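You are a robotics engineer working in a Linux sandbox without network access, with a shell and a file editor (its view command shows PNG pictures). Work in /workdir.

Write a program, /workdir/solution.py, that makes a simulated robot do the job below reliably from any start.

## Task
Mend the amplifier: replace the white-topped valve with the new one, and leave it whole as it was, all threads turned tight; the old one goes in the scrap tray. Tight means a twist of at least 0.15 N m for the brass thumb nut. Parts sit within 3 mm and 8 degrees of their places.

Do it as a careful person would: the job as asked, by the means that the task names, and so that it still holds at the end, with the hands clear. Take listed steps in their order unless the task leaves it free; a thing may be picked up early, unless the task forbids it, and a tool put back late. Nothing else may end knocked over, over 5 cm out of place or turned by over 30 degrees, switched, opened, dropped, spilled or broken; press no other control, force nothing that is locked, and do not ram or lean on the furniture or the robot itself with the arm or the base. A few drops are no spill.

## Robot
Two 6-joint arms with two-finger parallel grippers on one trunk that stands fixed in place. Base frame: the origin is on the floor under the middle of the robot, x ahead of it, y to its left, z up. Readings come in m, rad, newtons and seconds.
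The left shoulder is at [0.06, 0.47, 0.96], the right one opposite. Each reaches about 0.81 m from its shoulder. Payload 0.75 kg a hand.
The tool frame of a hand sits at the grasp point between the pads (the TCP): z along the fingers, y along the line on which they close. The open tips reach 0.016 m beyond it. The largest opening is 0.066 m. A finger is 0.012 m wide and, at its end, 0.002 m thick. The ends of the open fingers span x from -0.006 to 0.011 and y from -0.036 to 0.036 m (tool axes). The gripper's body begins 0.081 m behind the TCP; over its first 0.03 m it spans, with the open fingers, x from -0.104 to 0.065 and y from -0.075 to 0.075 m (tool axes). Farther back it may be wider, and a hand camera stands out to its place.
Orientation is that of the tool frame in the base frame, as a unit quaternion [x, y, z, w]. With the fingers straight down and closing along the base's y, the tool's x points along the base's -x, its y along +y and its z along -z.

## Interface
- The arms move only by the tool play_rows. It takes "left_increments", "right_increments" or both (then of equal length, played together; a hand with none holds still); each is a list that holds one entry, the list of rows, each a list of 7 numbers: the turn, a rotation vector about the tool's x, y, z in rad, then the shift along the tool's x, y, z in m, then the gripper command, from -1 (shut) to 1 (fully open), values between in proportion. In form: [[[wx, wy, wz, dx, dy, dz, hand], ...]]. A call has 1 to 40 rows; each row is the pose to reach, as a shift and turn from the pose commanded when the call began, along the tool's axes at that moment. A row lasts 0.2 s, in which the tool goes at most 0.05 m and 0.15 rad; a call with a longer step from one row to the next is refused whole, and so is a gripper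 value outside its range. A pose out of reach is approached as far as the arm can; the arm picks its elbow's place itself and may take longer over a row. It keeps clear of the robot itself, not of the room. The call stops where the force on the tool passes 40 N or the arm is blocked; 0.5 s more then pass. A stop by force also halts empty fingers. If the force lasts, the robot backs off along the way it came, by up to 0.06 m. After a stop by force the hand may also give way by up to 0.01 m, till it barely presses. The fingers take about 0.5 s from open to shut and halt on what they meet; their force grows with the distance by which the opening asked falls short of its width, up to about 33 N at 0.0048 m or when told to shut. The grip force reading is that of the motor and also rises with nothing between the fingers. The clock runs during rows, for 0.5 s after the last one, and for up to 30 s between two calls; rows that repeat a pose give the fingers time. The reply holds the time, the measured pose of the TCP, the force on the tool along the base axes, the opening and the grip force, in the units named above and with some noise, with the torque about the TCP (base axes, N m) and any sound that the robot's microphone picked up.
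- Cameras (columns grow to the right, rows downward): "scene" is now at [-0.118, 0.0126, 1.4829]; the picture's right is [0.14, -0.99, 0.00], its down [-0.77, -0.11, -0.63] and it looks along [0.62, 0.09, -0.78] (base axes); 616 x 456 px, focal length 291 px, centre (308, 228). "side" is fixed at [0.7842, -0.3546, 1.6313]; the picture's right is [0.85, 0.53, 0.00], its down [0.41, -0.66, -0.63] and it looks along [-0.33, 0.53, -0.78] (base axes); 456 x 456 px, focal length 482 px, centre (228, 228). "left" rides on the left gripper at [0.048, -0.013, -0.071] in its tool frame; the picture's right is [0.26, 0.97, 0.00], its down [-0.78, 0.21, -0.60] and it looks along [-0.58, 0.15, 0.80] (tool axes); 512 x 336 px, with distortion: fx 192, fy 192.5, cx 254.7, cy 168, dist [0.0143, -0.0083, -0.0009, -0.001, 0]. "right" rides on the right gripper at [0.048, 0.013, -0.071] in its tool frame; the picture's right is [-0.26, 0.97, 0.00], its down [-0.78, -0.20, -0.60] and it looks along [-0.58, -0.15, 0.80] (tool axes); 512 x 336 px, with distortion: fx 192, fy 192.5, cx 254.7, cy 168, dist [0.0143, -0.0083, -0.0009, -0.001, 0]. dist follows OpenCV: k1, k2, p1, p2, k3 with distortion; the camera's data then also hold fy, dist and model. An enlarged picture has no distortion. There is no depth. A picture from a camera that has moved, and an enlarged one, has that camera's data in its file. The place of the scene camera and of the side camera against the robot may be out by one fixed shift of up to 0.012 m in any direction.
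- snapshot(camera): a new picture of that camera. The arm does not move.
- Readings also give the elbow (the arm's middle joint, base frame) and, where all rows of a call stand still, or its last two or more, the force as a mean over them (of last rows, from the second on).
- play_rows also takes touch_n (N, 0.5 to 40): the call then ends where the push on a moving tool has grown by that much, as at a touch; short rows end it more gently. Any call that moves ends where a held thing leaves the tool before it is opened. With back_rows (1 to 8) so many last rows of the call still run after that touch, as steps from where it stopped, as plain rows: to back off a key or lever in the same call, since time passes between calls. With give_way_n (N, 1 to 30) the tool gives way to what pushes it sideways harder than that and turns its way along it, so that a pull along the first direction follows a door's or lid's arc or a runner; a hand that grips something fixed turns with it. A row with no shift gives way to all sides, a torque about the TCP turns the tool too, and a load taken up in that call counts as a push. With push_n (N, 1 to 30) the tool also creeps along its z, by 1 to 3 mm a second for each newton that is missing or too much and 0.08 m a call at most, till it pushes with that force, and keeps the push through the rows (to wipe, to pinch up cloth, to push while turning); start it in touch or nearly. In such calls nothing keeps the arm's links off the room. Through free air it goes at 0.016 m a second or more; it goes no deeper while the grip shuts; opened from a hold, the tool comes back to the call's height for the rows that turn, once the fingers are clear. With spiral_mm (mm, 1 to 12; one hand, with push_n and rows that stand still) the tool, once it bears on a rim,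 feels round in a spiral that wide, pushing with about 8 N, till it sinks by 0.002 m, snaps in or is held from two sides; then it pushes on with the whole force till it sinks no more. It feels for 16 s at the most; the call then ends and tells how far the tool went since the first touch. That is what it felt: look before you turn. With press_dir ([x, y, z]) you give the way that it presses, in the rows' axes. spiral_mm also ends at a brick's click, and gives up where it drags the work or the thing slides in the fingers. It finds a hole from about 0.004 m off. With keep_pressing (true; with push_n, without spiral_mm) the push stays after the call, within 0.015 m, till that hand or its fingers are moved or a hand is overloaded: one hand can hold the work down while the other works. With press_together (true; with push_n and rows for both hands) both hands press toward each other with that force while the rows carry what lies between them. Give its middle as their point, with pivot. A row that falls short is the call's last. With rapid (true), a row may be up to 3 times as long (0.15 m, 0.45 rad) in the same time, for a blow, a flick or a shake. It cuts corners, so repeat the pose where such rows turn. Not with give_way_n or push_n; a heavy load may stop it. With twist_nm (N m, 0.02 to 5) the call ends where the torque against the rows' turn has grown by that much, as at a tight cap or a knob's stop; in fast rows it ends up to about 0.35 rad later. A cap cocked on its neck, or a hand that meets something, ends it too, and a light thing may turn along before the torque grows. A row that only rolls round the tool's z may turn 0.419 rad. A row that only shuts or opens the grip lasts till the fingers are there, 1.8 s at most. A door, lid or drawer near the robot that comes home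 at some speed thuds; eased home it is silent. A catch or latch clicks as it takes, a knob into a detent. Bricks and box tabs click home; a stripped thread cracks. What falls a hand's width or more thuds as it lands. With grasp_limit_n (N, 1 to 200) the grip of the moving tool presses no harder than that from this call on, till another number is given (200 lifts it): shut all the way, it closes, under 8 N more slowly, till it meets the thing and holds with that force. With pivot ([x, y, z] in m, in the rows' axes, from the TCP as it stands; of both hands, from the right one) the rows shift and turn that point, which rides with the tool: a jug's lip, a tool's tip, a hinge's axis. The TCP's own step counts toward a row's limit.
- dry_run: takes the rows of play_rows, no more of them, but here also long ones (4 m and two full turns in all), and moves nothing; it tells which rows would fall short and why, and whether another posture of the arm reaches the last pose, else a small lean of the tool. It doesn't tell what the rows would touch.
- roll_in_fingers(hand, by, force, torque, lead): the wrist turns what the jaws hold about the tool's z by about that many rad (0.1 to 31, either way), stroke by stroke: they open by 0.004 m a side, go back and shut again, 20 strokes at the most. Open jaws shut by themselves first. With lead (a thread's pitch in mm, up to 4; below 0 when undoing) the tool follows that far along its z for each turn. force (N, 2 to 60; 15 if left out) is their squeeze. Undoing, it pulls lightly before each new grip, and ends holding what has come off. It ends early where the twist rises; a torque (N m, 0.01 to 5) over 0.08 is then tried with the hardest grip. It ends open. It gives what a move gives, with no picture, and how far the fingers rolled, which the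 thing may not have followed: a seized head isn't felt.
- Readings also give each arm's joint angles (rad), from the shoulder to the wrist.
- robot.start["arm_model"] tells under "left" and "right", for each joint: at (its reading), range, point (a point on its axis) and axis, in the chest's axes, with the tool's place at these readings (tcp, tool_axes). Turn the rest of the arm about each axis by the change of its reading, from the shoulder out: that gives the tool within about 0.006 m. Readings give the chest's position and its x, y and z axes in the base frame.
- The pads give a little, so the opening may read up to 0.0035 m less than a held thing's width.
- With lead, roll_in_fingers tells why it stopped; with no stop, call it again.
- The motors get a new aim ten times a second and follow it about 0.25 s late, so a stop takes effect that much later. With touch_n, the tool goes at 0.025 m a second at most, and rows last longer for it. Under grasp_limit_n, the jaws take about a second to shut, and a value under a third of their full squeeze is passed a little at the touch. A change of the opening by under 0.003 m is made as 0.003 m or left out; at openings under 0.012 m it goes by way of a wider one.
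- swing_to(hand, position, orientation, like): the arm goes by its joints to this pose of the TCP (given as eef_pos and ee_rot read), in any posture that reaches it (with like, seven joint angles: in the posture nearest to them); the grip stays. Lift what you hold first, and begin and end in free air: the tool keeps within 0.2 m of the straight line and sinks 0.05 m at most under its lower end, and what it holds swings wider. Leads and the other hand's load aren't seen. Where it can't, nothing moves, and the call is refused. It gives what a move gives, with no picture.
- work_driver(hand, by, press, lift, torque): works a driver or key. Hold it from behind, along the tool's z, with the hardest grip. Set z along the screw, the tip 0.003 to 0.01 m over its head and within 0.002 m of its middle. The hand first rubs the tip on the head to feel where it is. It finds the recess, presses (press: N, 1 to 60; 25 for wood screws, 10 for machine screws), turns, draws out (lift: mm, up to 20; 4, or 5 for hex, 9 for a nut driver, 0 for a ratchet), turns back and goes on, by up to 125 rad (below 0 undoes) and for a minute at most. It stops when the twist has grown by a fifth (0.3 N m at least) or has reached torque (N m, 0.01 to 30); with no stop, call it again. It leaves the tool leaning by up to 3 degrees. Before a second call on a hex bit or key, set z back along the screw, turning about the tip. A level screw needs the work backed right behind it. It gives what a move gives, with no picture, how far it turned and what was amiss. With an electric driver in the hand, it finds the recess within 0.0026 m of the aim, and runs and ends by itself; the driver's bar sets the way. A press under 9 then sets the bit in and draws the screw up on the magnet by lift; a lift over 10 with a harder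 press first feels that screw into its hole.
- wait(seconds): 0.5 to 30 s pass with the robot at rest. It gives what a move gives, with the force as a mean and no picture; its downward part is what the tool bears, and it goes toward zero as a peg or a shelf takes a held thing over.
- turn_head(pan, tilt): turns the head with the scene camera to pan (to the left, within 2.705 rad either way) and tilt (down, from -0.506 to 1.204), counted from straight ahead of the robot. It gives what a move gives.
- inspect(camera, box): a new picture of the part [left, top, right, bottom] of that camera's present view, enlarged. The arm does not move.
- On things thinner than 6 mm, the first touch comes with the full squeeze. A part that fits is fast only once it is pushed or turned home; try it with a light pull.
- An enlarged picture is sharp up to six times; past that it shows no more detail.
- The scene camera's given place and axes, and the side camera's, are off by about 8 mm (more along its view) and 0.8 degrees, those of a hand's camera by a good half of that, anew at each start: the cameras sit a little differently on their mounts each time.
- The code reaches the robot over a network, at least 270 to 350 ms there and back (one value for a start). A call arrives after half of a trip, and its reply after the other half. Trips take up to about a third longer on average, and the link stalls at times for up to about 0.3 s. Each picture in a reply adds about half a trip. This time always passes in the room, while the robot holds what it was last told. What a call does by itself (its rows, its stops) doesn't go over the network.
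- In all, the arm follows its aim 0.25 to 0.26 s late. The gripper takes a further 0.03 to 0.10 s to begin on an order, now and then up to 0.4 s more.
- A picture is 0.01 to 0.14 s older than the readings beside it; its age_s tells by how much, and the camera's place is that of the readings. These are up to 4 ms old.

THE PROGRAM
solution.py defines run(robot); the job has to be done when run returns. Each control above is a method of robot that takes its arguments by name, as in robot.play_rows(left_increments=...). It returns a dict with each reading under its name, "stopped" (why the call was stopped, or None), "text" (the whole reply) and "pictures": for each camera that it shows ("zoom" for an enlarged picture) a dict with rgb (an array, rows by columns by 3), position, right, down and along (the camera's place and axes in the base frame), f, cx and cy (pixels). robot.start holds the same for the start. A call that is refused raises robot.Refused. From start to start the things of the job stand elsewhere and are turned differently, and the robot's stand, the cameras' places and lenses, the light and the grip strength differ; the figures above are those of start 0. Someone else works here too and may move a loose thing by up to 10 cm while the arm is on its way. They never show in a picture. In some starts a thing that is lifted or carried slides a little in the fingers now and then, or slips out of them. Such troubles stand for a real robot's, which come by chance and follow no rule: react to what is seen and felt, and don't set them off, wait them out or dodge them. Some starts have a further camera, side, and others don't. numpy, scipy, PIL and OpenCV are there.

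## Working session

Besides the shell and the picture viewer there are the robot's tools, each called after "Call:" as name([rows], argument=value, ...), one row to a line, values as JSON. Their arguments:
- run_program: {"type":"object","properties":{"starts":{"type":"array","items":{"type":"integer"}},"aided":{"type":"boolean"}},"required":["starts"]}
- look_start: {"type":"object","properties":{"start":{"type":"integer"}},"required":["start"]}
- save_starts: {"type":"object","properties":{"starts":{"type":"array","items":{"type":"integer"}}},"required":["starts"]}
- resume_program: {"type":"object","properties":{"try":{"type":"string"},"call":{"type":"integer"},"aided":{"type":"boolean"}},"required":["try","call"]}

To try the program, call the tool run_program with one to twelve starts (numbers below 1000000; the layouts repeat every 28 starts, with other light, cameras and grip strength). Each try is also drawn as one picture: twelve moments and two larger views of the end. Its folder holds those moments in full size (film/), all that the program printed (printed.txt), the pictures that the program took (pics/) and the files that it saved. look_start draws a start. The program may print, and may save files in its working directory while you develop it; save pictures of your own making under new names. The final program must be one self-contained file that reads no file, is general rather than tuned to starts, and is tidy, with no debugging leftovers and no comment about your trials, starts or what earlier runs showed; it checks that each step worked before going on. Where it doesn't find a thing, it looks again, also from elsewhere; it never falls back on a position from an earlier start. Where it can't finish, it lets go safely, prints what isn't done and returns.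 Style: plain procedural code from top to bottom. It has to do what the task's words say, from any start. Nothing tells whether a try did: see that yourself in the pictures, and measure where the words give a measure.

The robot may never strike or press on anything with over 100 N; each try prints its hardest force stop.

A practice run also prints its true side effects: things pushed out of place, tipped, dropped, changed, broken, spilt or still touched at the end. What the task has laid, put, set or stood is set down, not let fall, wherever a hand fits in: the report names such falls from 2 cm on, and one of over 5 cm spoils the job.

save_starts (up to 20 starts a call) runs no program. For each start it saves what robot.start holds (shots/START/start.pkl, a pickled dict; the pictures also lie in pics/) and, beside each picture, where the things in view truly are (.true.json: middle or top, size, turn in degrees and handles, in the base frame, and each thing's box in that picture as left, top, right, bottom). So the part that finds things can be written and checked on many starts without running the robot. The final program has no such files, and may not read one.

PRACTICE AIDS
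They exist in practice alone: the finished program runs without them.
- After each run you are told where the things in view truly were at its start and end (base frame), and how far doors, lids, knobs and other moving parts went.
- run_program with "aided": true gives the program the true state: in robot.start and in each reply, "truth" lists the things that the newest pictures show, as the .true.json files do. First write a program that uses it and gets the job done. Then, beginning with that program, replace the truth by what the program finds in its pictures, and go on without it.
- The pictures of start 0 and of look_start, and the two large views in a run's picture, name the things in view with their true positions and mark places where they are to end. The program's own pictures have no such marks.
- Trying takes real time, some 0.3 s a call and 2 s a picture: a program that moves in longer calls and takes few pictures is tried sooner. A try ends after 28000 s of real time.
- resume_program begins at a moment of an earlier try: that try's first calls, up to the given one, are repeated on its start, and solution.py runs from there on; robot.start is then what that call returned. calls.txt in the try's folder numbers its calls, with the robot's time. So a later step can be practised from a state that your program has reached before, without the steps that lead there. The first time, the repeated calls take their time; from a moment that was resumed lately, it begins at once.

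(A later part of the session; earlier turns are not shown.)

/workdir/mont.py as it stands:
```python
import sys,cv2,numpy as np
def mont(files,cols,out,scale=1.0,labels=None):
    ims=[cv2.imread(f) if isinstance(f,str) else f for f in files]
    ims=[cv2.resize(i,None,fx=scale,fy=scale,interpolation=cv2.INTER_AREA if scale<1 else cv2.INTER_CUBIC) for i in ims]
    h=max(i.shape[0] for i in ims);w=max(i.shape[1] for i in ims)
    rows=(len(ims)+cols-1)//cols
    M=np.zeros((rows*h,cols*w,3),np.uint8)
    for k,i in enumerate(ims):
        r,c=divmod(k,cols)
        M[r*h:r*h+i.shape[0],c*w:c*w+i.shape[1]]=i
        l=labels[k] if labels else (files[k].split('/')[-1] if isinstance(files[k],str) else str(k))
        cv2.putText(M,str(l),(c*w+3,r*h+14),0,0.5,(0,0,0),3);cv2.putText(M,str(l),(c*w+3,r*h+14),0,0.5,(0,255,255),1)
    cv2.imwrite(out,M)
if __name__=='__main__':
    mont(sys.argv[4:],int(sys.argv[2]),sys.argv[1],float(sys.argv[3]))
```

View /workdir/v/a.png

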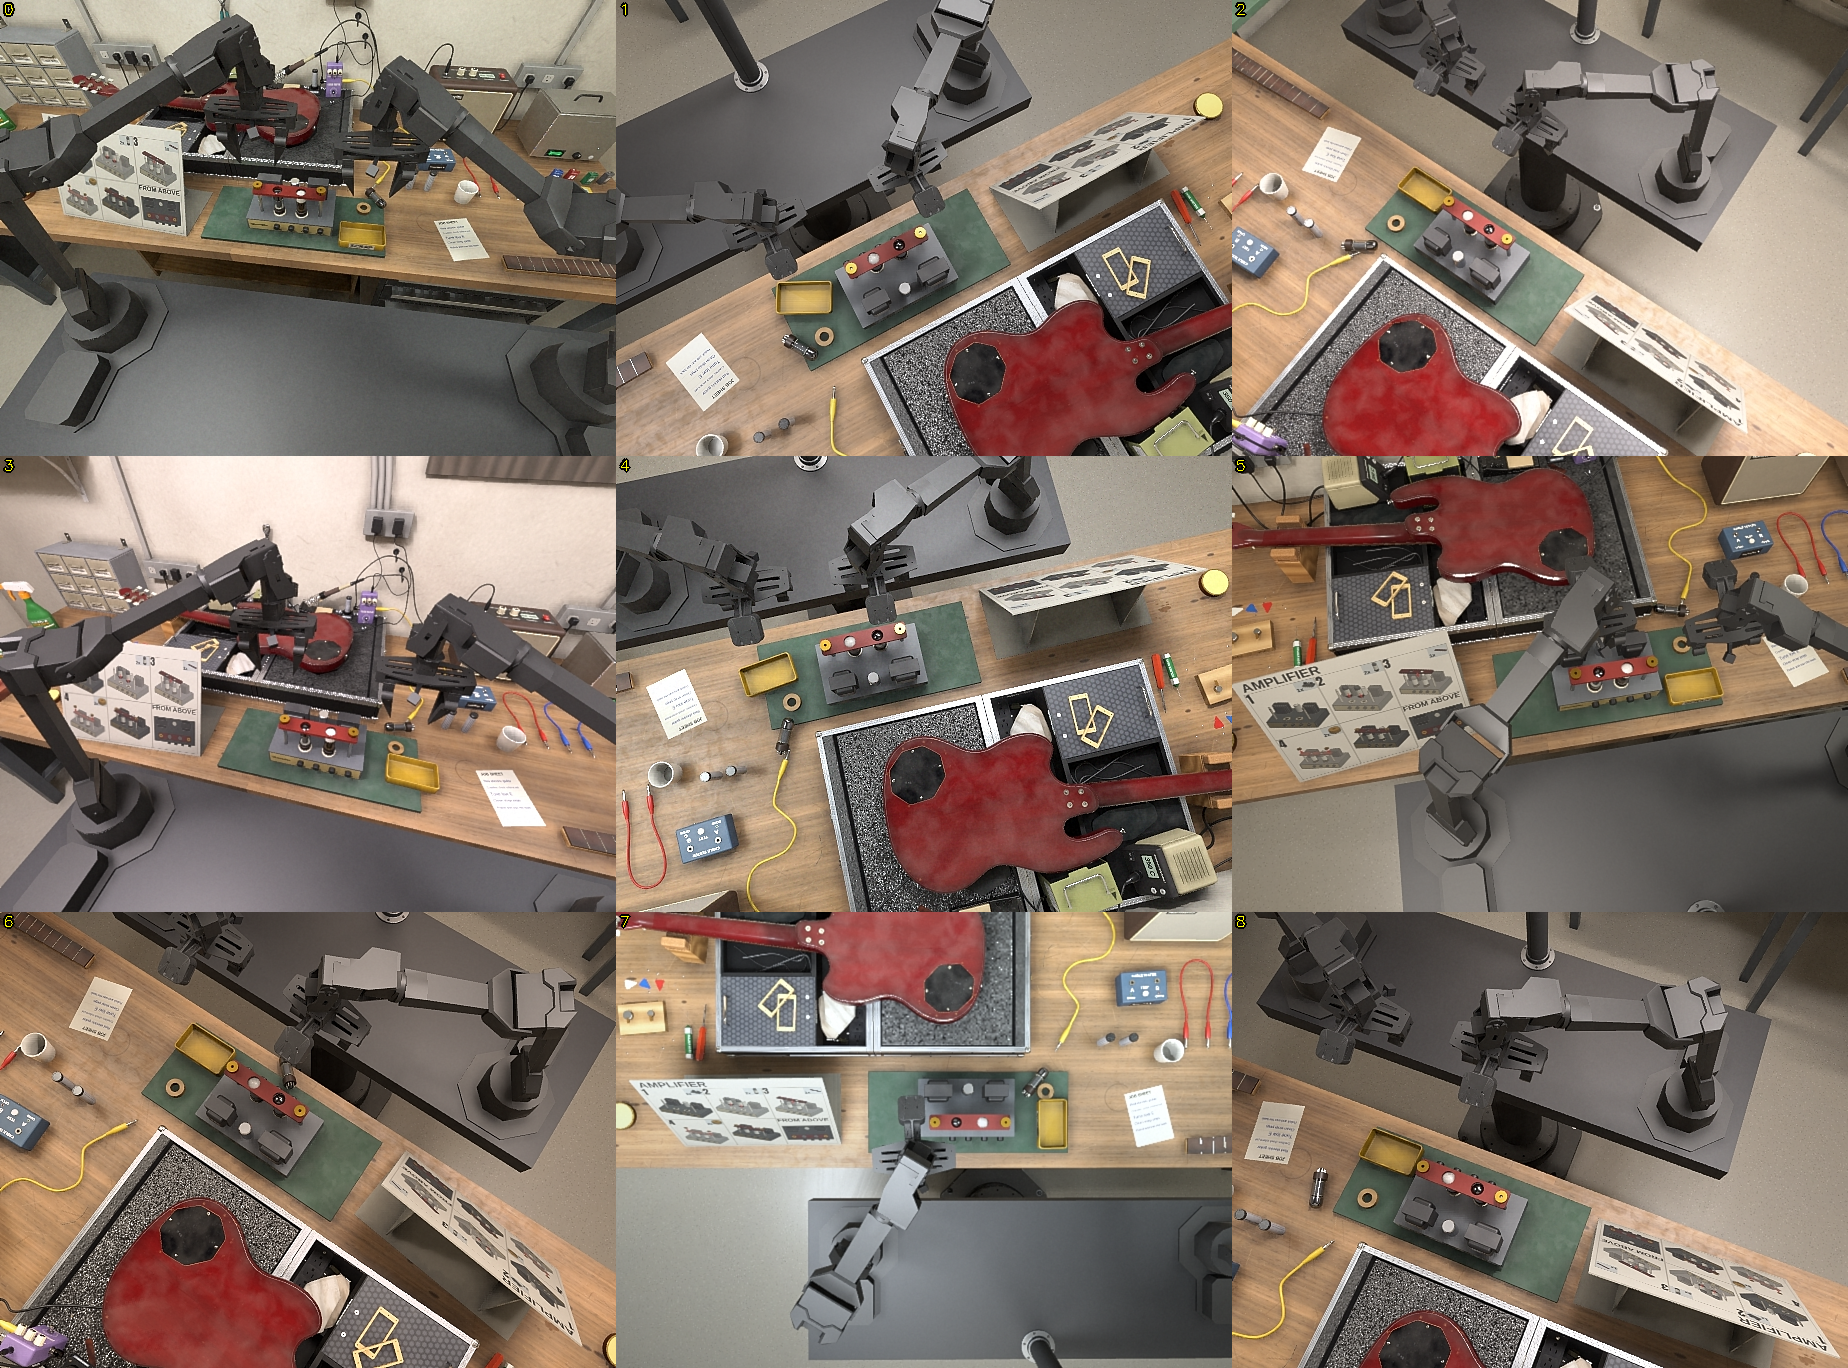

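View /workdir/v/b.png

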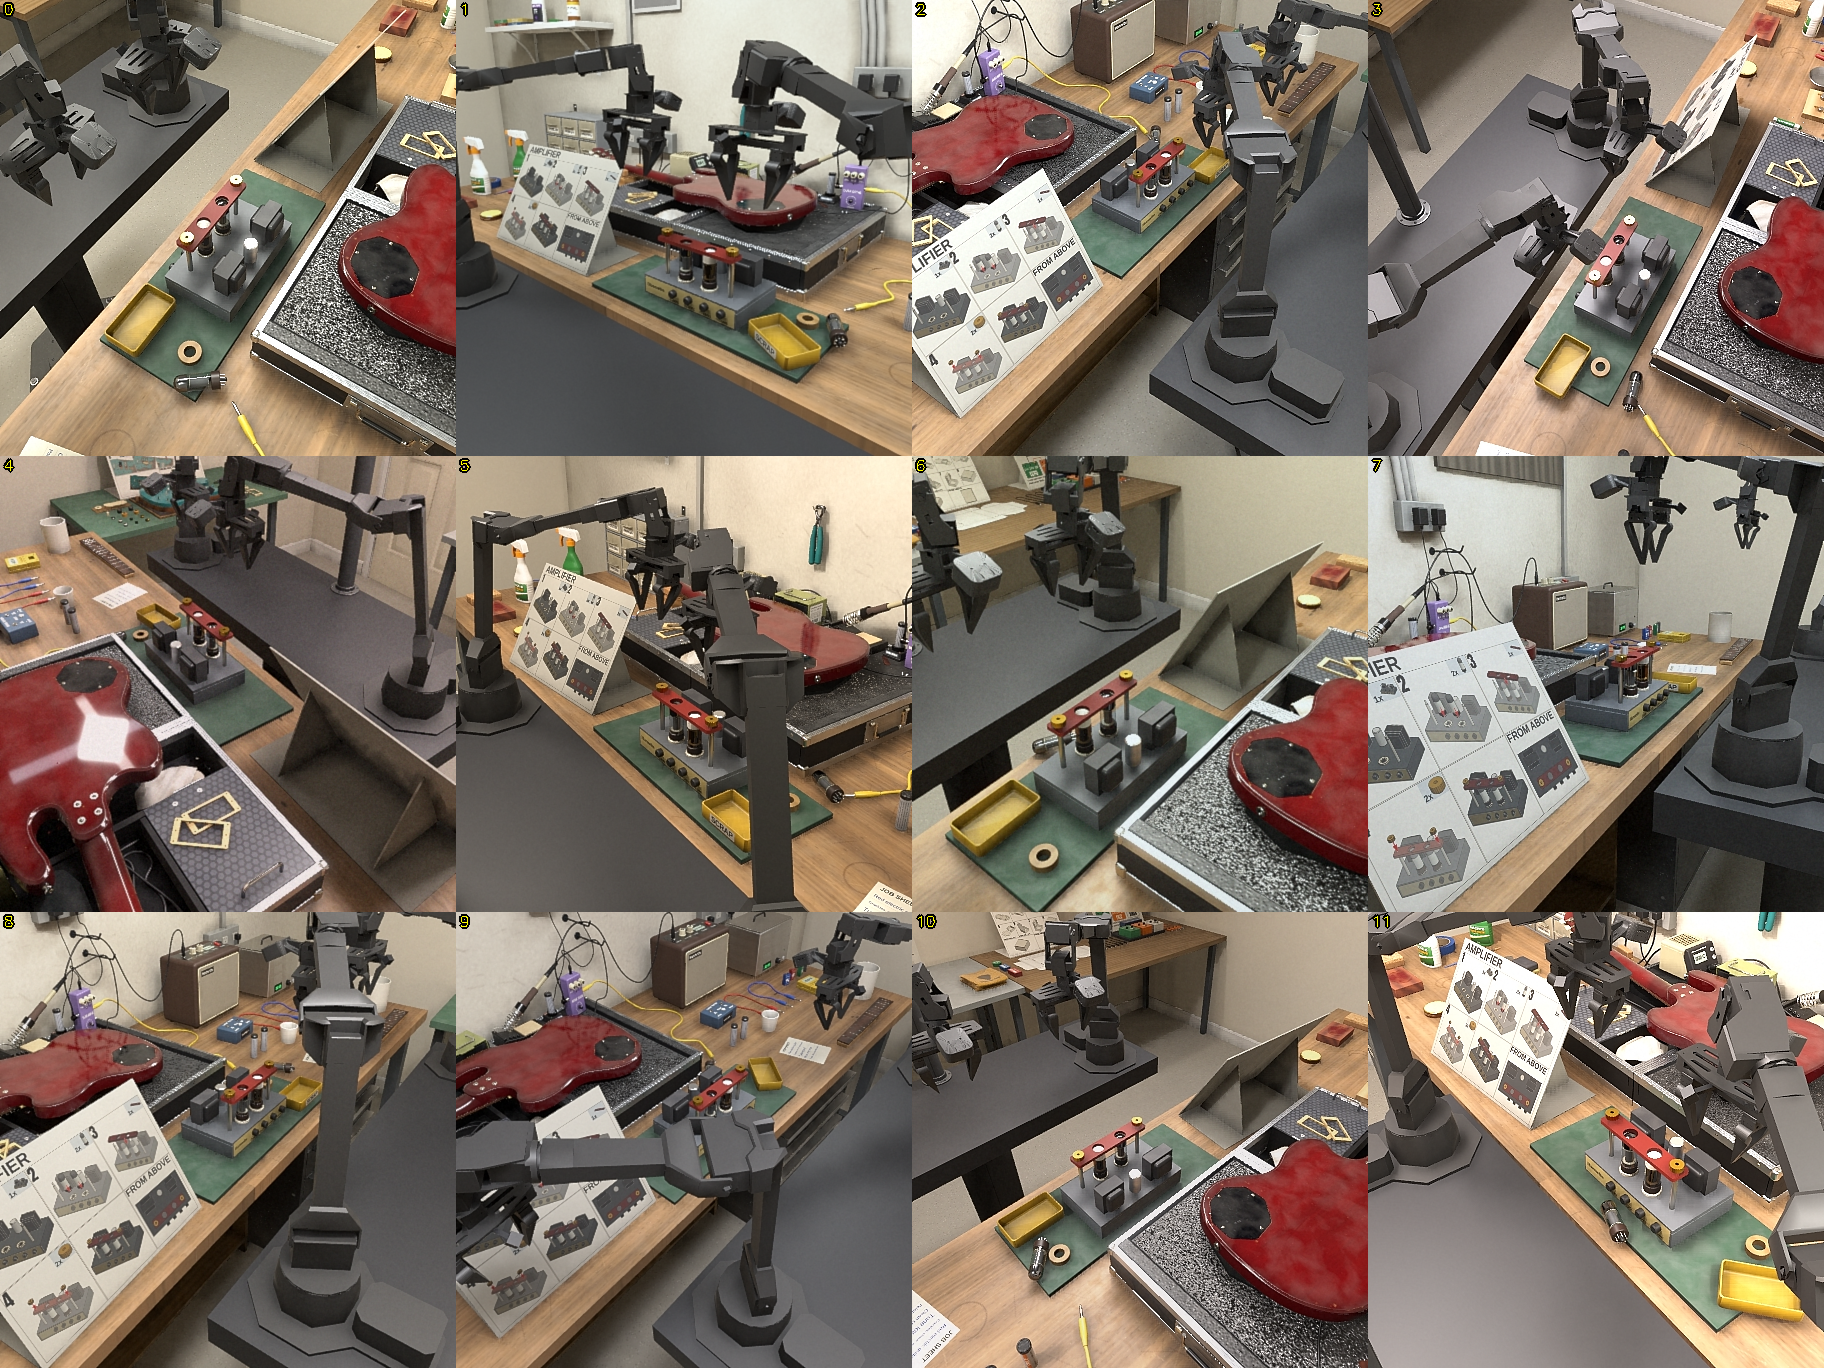

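```bash
cd /workdir; cat > solution.py <<'E'
import numpy as np
def run(robot):
    print(robot.start.keys())
    print(robot.start.get('truth'))
    print([x for x in dir(robot) if not x.startswith('_')])
    for cam,box in [('side',[0,180,200,380]),('side',[60,160,160,260]),('side',[0,190,100,290]),('side',[0,270,110,380]),('side',[70,230,180,340]),('scene',[0,150,250,340]),('scene',[20,170,130,260]),('scene',[110,160,220,250]),('scene',[30,240,140,330]),('scene',[130,230,240,320])]:
        try:
            r=robot.inspect(camera=cam,box=box)
            print(r['text']); print({k:(v if k!='rgb' else v.shape) for k,v in r['pictures']['zoom'].items()})
        except robot.Refused as e: print('refused',e)
E
```

```text
(no output)
```

Call:
run_program(starts=[5], aided=true)

```text
start 5: the program ran to its end; ended at 5 s after 10 calls; force stops 0; side effects: none; picture: runs/003_start5/film.png
truly, at the start (base frame, m): retainer bar middle [0.33, 0.09, 0.928], turned -90.0 degrees; valve middle [0.33, 0.122, 0.882], turned -90.0 degrees; valve middle [0.519, -0.128, 0.795], turned 169.0 degrees; brass thumb nut middle [0.33, 0.175, 0.939], turned -90.0 degrees; brass thumb nut middle [0.33, 0.005, 0.939], turned -90.0 degrees; white-topped valve middle [0.33, 0.058, 0.882], turned -90.0 degrees; scrap top [0.3, -0.12, 0.796], turned -90.0 degrees; scrap tray middle [0.3, -0.12, 0.807], turned -90.0 degrees; amplifier chassis middle [0.364, 0.09, 0.865], turned -90.0 degrees; service work board middle [0.36, 0.08, 0.793], turned -90.0 degrees; cavity cover middle [0.653, 0.14, 0.932], turned -90.0 degrees; yellow guitar plug middle [0.559, -0.175, 0.787], turned -121.0 degrees; lithium cell middle [0.55, -0.28, 0.819], turned -10.0 degrees
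truly, at the end (base frame, m): retainer bar middle [0.33, 0.09, 0.928], turned -90.0 degrees; valve middle [0.33, 0.122, 0.882], turned -90.0 degrees; valve middle [0.519, -0.128, 0.795], turned 169.0 degrees; brass thumb nut middle [0.33, 0.175, 0.939], turned -90.0 degrees; brass thumb nut middle [0.33, 0.005, 0.939], turned -90.0 degrees; white-topped valve middle [0.33, 0.058, 0.882], turned -90.0 degrees; scrap top [0.3, -0.12, 0.796], turned -90.0 degrees; scrap tray middle [0.3, -0.12, 0.807], turned -90.0 degrees; amplifier chassis middle [0.364, 0.09, 0.865], turned -90.0 degrees; service work board middle [0.36, 0.08, 0.793], turned -90.0 degrees; cavity cover middle [0.653, 0.14, 0.932], turned -90.0 degrees; yellow guitar plug middle [0.559, -0.175, 0.787], turned -121.0 degrees; lithium cell middle [0.55, -0.28, 0.819], turned -10.0 degrees
cy': 310.1, 'age_s': 0.096, 'rgb': (456, 456, 3)}
4.56 times; it has an f, cx and cy of its own
{'position': array([-0.2885, -0.8096,  1.5223]), 'right': array([ 0.8255, -0.5645,  0.    ]), 'down': array([-0.2536, -0.3708, -0.8934]), 'along': array([ 0.5043,  0.7375, -0.4492]), 'f': 2856.5, 'cx': 1039.7, 'cy': 173.3, 'age_s': 0.056, 'rgb': (456, 456, 3)}
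4.15 times; it has an f, cx and cy of its own
{'position': array([-0.2885, -0.8096,  1.5223]), 'right': array([ 0.8255, -0.5645,  0.    ]), 'down': array([-0.2536, -0.3708, -0.8934]), 'along': array([ 0.5043,  0.7375, -0.4492]), 'f': 2596.8, 'cx': 945.2, 'cy': -174.1, 'age_s': 0.089, 'rgb': (456, 456, 3)}
4.15 times; it has an f, cx and cy of its own
{'position': array([-0.2885, -0.8096,  1.5223]), 'right': array([ 0.8255, -0.5645,  0.    ]), 'down': array([-0.2536, -0.3708, -0.8934]), 'along': array([ 0.5043,  0.7375, -0.4492]), 'f': 2596.8, 'cx': 655.0, 'cy': -8.3, 'age_s': 0.046, 'rgb': (456, 456, 3)}
2.40 times; it has an f, cx and cy of its own
{'position': array([-0.0353,  0.3231,  1.9556]), 'right': array([-0.1757, -0.9845,  0.    ]), 'down': array([-0.9264,  0.1653, -0.3382]), 'along': array([ 0.3329, -0.0594, -0.9411]), 'f': 1203.7, 'cx': 739.2, 'cy': 187.2, 'age_s': 0.1, 'rgb': (456, 616, 3)}
5.07 times; it has an f, cx and cy of its own
{'position': array([-0.0353,  0.3231,  1.9556]), 'right': array([-0.1757, -0.9845,  0.    ]), 'down': array([-0.9264,  0.1653, -0.3382]), 'along': array([ 0.3329, -0.0594, -0.9411]), 'f': 2541.2, 'cx': 1488.5, 'cy': 293.9, 'age_s': 0.066, 'rgb': (456, 616, 3)}
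5.07 times; it has an f, cx and cy of its own
{'position': array([-0.0353,  0.3231,  1.9556]), 'right': array([-0.1757, -0.9845,  0.    ]), 'down': array([-0.9264,  0.1653, -0.3382]), 'along': array([ 0.3329, -0.0594, -0.9411]), 'f': 2541.2, 'cx': 1032.5, 'cy': 344.5, 'age_s': 0.083, 'rgb': (456, 616, 3)}
5.07 times; it has an f, cx and cy of its own
{'position': array([-0.0353,  0.3231,  1.9556]), 'right': array([-0.1757, -0.9845,  0.    ]), 'down': array([-0.9264,  0.1653, -0.3382]), 'along': array([ 0.3329, -0.0594, -0.9411]), 'f': 2541.2, 'cx': 1437.9, 'cy': -60.8, 'age_s': 0.043, 'rgb': (456, 616, 3)}
5.07 times; it has an f, cx and cy of its own
{'position': array([-0.0353,  0.3231,  1.9556]), 'right': array([-0.1757, -0.9845,  0.    ]), 'down': array([-0.9264,  0.1653, -0.3382]), 'along': array([ 0.3329, -0.0594, -0.9411]), 'f': 2541.2, 'cx': 931.2, 'cy': -10.1, 'age_s': 0.053, 'rgb': (456, 616, 3)}
```

```bash
cd /workdir; ls -R runs/003_start5 | head -60; head -c 3500 runs/003_start5/printed.txt; cat runs/003_start5/calls.txt; python3 mont.py v/a.png 3 1 runs/003_start5/pics/*zoom*.png
```

```text
runs/003_start5:
calls.txt
film
film.png
pics
printed.txt
solution.py

runs/003_start5/film:
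00_0s.png
01_0s.png
02_0s.png
03_0s.png
04_0s.png
05_0s.png
06_5s.png
07_5s.png
08_5s.png
09_5s.png
10_5s.png
11_5s.png

runs/003_start5/pics:
000_left.json
000_left.png
000_right.json
000_right.png
000_scene.json
000_scene.png
000_side.json
000_side.png
001_zoom.json
001_zoom.png
002_zoom.json
002_zoom.png
003_zoom.json
003_zoom.png
004_zoom.json
004_zoom.png
005_zoom.json
005_zoom.png
006_zoom.json
006_zoom.png
007_zoom.json
007_zoom.png
008_zoom.json
008_zoom.png
009_zoom.json
009_zoom.png
010_zoom.json
010_zoom.png
dict_keys(['stopped', 'text', 'clock', 'left_eef_pos', 'left_ee_rot', 'left_force', 'left_torque', 'left_width', 'left_finger_force', 'left_joint angles', 'left_elbow', 'right_eef_pos', 'right_ee_rot', 'right_force', 'right_torque', 'right_width', 'right_finger_force', 'right_joint angles', 'right_elbow', 'chest position', 'chest axes', 'truth', 'pictures', 'arm_model'])
[{'name': 'retainer bar', 'centre': [0.33, 0.09, 0.928], 'size': [0.196, 0.038, 0.008], 'yaw': -90.0, 'tilt': 0, 'foot_top_z': [0.924, 0.932]}, {'name': 'valve', 'centre': [0.33, 0.122, 0.882], 'size': [0.032, 0.032, 0.094], 'yaw': -90.0, 'tilt': 0, 'foot_top_z': [0.835, 0.929]}, {'name': 'valve', 'centre': [0.519, -0.128, 0.795], 'size': [0.032, 0.032, 0.094], 'yaw': 169.0, 'tilt': 91, 'foot_top_z': [0.774, 0.816]}, {'name': 'brass thumb nut', 'centre': [0.33, 0.175, 0.939], 'size': [0.025, 0.025, 0.014], 'yaw': -90.0, 'tilt': 0, 'foot_top_z': [0.932, 0.946]}, {'name': 'brass thumb nut', 'centre': [0.33, 0.005, 0.939], 'size': [0.025, 0.025, 0.014], 'yaw': -90.0, 'tilt': 0, 'foot_top_z': [0.932, 0.946]}, {'name': 'white-topped valve', 'centre': [0.33, 0.058, 0.882], 'size': [0.032, 0.032, 0.094], 'yaw': -90.0, 'tilt': 0, 'foot_top_z': [0.835, 0.929]}, {'name': 'scrap', 'top': [0.3, -0.12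, 0.796], 'size': [0.124, 0.069], 'yaw': -90.0}, {'name': 'scrap tray', 'centre': [0.3, -0.12, 0.807], 'size': [0.13, 0.075, 0.03], 'yaw': -90.0, 'tilt': 0, 'foot_top_z': [0.792, 0.822]}, {'name': 'amplifier chassis', 'centre': [0.364, 0.09, 0.865], 'size': [0.25, 0.162, 0.147], 'yaw': -90.0, 'tilt': 0, 'foot_top_z': [0.792, 0.939]}, {'name': 'service work board', 'centre': [0.36, 0.08, 0.793], 'size': [0.54, 0.22, 0.026], 'yaw': -90.0, 'tilt': 0, 'foot_top_z': [0.78, 0.806]}, {'name': 'cavity cover', 'centre': [0.653, 0.14, 0.932], 'size': [0.12, 0.116, 0.002], 'yaw': -90.0, 'tilt': 0, 'foot_top_z': [0.931, 0.933]}, {'name': 'yellow guitar plug', 'centre': [0.559, -0.175, 0.787], 'size': [0.013, 0.013, 0.079], 'yaw': -121.0, 'tilt': 90, 'foot_top_z': [0.78, 0.793]}, {'name': 'lithium cell', 'centre': [0.55, -0.28, 0.819], 'size': [0.024, 0.024, 0.078], 'yaw': -10.0, 'tilt': 0, 'foot_top_z': [0.78, 0.858]}]
['Refused', 'start']
2.28 times; it has an f, cx and cy of its own
{'position': array([-0.2885, -0.8096,  1.5223]), 'right': array([ 0.8255, -0.5645,  0.    ]), 'down': array([-0.2536, -0.3708, -0.8934]), 'along': array([ 0.5043,  0.7375, -0.4492]), 'f': 1428.2, 'cx': 519.8, 'cy': 109.4, 'age_s': 0.072, 'rgb': (456, 456, 3)}
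4.56 times; it has an f, cx and cy of its own
{'position': array([-0.2885, -0.8096,  1.5223]), 'right': array([ 0.8255, -0.5645,  0.    ]), 'down': array([-0.2536, -0.3708, -0.8934]), 'along': array([ 0.5043,  0.7375, -0.4492]), 'f': 2856.5, 'cx': 766.1, 'cy': 310.1, 'age_s': 0.096, 'rgb': (456, 456, 3)}
4.56 times; it has an f, cx and cy of its own
{'position': array([-0.2885, -0.8096,  1.5223]), 'right': array([ 0.8255, -0.5645,  0.    ]), 'down': array([-0.2536, -0.3708, -0.8934]), 'along': array([ 0.5043,  0.7375, -0.4492]), 'f': 2856.5, 'cx': 1039.7, 'cy': 173.3, 'age_s': 0.056, 'rgb': (456, 456, 3)}
4.15 times; it has an f, cx and cy of its own
{'position': array([-0.2885, -0.8096,  1.5223]), 'right': array([ 0.8255, -0.5645,  0.    ]), 'down': array([-0.2536, -0.3708, -0.8934]), 'along': array([ 0.5043,  0.7375, -0.4492]), 'f': 2596.8, 'cx': 945.2, 'cy': -174.1, 'age_s': 0.089, 'rgb': (456, 456, 3)}
4.15 times; it has an f, cx and cy of its own
{'position'1 0.2 s inspect
2 0.7 s inspect
3 1.2 s inspect
4 1.8 s inspect
5 2.2 s inspect
6 2.8 s inspect
7 3.3 s inspect
8 3.8 s inspect
9 4.4 s inspect
10 5.0 s inspect
```

View /workdir/v/a.png

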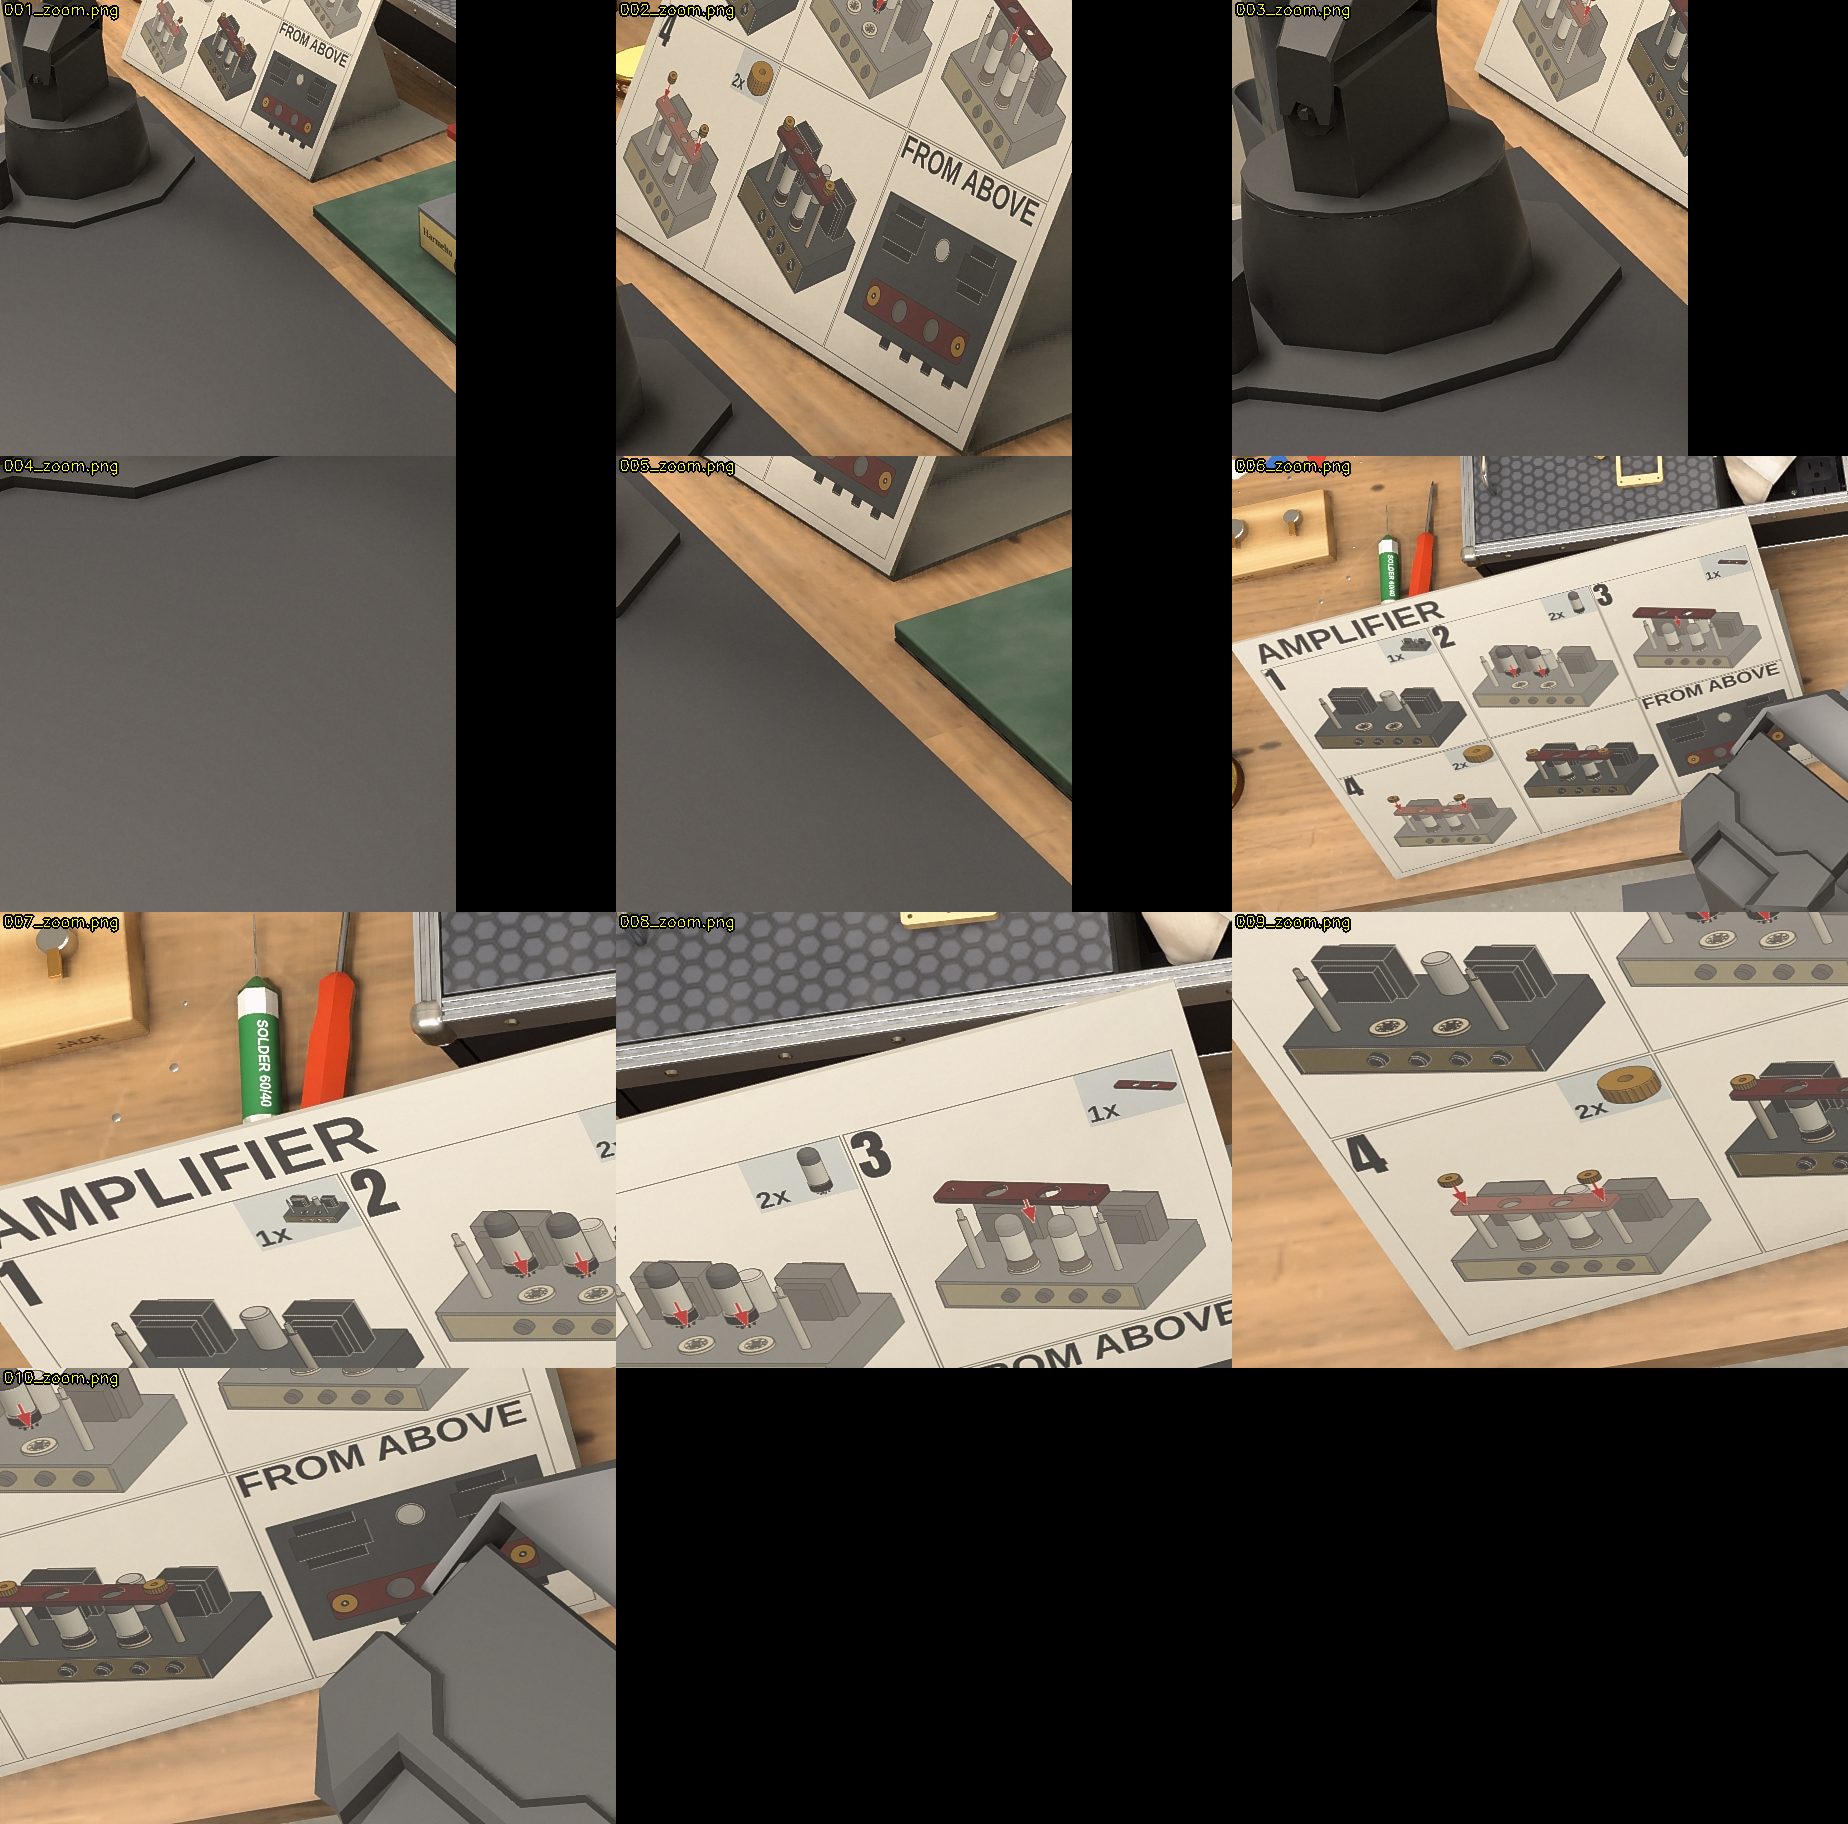

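```bash
cd /workdir; cat > solution.py <<'E'
import numpy as np
def proj(c,p):
    d=np.array(p)-c['position']
    return np.array([c['cx']+c['f']*(d@c['right'])/(d@c['along']),c['cy']+c['f']*(d@c['down'])/(d@c['along'])])
def run(robot):
    T=robot.start['truth']
    for cam in ['side']:
        c=robot.start['pictures'][cam]
        for t in T:
            if t['name'] in('valve','white-topped valve') or t['name']=='brass thumb nut' and t['centre'][1]<0.1:
                u,v=proj(c,t['centre'])
                try: r=robot.inspect(camera=cam,box=[int(u-38),int(v-38),int(u+38),int(v+38)])
                except robot.Refused as e: print('refused',e)
E
```

```text
(no output)
```

Call:
run_program(starts=[0,1,22], aided=true)

```text
start 0: the program ran to its end; ended at 2 s after 4 calls; force stops 0; side effects: none; picture: runs/004_start0/film.png
truly, at the start (base frame, m): retainer bar middle [0.43, 0.14, 0.928], turned -90.0 degrees; valve middle [0.43, 0.172, 0.882], turned -90.0 degrees; valve middle [0.563, -0.112, 0.806], turned -53.0 degrees; brass thumb nut middle [0.43, 0.225, 0.939], turned -90.0 degrees; brass thumb nut middle [0.43, 0.055, 0.939], turned -90.0 degrees; white-topped valve middle [0.43, 0.108, 0.882], turned -90.0 degrees; scrap top [0.4, -0.07, 0.796], turned -90.0 degrees; scrap tray middle [0.4, -0.07, 0.807], turned -90.0 degrees; amplifier chassis middle [0.464, 0.14, 0.865], turned -90.0 degrees; service work board middle [0.46, 0.13, 0.793], turned -90.0 degrees
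truly, at the end (base frame, m): retainer bar middle [0.43, 0.14, 0.928], turned -90.0 degrees; valve middle [0.43, 0.172, 0.882], turned -90.0 degrees; valve middle [0.563, -0.112, 0.806], turned -53.0 degrees; brass thumb nut middle [0.43, 0.225, 0.939], turned -90.0 degrees; brass thumb nut middle [0.43, 0.055, 0.939], turned -90.0 degrees; white-topped valve middle [0.43, 0.108, 0.882], turned -90.0 degrees; scrap top [0.4, -0.07, 0.796], turned -90.0 degrees; scrap tray middle [0.4, -0.07, 0.807], turned -90.0 degrees; amplifier chassis middle [0.464, 0.14, 0.865], turned -90.0 degrees; service work board middle [0.46, 0.13, 0.793], turned -90.0 degrees

start 1: the program ran to its end; ended at 2 s after 4 calls; force stops 0; side effects: none; picture: runs/004_start1/film.png
truly, at the start (base frame, m): retainer bar middle [0.38, 0.09, 0.928], turned -90.0 degrees; valve middle [0.38, 0.122, 0.882], turned -90.0 degrees; valve middle [0.461, -0.185, 0.806], turned 123.0 degrees; brass thumb nut middle [0.38, 0.175, 0.939], turned -90.0 degrees; brass thumb nut middle [0.38, 0.005, 0.939], turned -90.0 degrees; white-topped valve middle [0.38, 0.058, 0.882], turned -90.0 degrees; scrap top [0.362, -0.126, 0.796], turned -117.0 degrees; scrap tray middle [0.362, -0.126, 0.807], turned -117.0 degrees; amplifier chassis middle [0.414, 0.09, 0.865], turned -90.0 degrees; service work board middle [0.41, 0.08, 0.793], turned -90.0 degrees; cavity cover middle [0.703, 0.14, 0.932], turned -90.0 degrees
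truly, at the end (base frame, m): retainer bar middle [0.38, 0.09, 0.928], turned -90.0 degrees; valve middle [0.38, 0.122, 0.882], turned -90.0 degrees; valve middle [0.461, -0.185, 0.806], turned 123.0 degrees; brass thumb nut middle [0.38, 0.175, 0.939], turned -90.0 degrees; brass thumb nut middle [0.38, 0.005, 0.939], turned -90.0 degrees; white-topped valve middle [0.38, 0.058, 0.882], turned -90.0 degrees; scrap top [0.362, -0.126, 0.796], turned -117.0 degrees; amplifier chassis middle [0.414, 0.09, 0.865], turned -90.0 degrees; scrap tray middle [0.362, -0.126, 0.807], turned -117.0 degrees; service work board middle [0.41, 0.08, 0.793], turned -90.0 degrees; cavity cover middle [0.703, 0.14, 0.932], turned -90.0 degrees
truly, parts that move: guitar blend knob turns from 0 (shut) to 300 (open) degrees: 300 at the start, 300 to 300 on the way, 300 at the end

start 22: the program ran to its end; ended at 2 s after 4 calls; force stops 0; side effects: none; picture: runs/004_start22/film.png
truly, at the start (base frame, m): retainer bar middle [0.33, 0.14, 0.928], turned -90.0 degrees; valve middle [0.33, 0.172, 0.882], turned -90.0 degrees; valve middle [0.415, -0.075, 0.841], turned -90.0 degrees; brass thumb nut middle [0.33, 0.225, 0.939], turned -90.0 degrees; brass thumb nut middle [0.33, 0.055, 0.939], turned -90.0 degrees; white-topped valve middle [0.33, 0.108, 0.882], turned -90.0 degrees; scrap top [0.352, -0.151, 0.794], turned 5.0 degrees; scrap tray middle [0.352, -0.153, 0.804], turned 5.0 degrees; amplifier chassis middle [0.364, 0.14, 0.865], turned -90.0 degrees; service work board middle [0.36, 0.13, 0.793], turned -90.0 degrees; cavity cover middle [0.653, 0.19, 0.932], turned -90.0 degrees; lithium cell middle [0.55, -0.23, 0.819], turned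 -10.0 degrees; yellow guitar plug middle [0.559, -0.125, 0.787], turned 62.0 degrees; job sheet middle [0.35, -0.365, 0.781], its own corners [[0.265, -0.332, 0.78], [0.291, -0.434, 0.781], [0.434, -0.398, 0.78], [0.409, -0.296, 0.78]], 100% lying open; lithium cell middle [0.55, -0.29, 0.819], turned 30.0 degrees; truss rod wrench middle [0.551, 0.479, 0.8], turned -8.0 degrees
truly, at the end (base frame, m): retainer bar middle [0.33, 0.14, 0.928], turned -90.0 degrees; valve middle [0.33, 0.172, 0.882], turned -90.0 degrees; valve middle [0.415, -0.075, 0.841], turned -90.0 degrees; brass thumb nut middle [0.33, 0.225, 0.939], turned -90.0 degrees; brass thumb nut middle [0.33, 0.055, 0.939], turned -90.0 degrees; white-topped valve middle [0.33, 0.108, 0.882], turned -90.0 degrees; scrap top [0.352, -0.151, 0.794], turned 5.0 degrees; scrap tray middle [0.352, -0.153, 0.804], turned 5.0 degrees; amplifier chassis middle [0.364, 0.14, 0.865], turned -90.0 degrees; service work board middle [0.36, 0.13, 0.793], turned -90.0 degrees; cavity cover middle [0.653, 0.19, 0.932], turned -90.0 degrees; lithium cell middle [0.55, -0.23, 0.819], turned -10.0 degrees; yellow guitar plug middle [0.559, -0.125, 0.787], turned 62.0 degrees; job sheet middle [0.35, -0.365, 0.781], its own corners [[0.265, -0.332, 0.78], [0.291, -0.434, 0.781], [0.434, -0.398, 0.78], [0.409, -0.296, 0.78]], 100% lying open; lithium cell middle [0.55, -0.29, 0.819], turned 30.0 degrees; truss rod wrench middle [0.551, 0.479, 0.8], turned -8.0 degrees
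```

```bash
cd /workdir; ls runs; python3 mont.py v/a.png 4 1 runs/00[4-9]_start*/pics/*zoom*.png
```

```text
003_start5
004_start0
004_start1
004_start22
```

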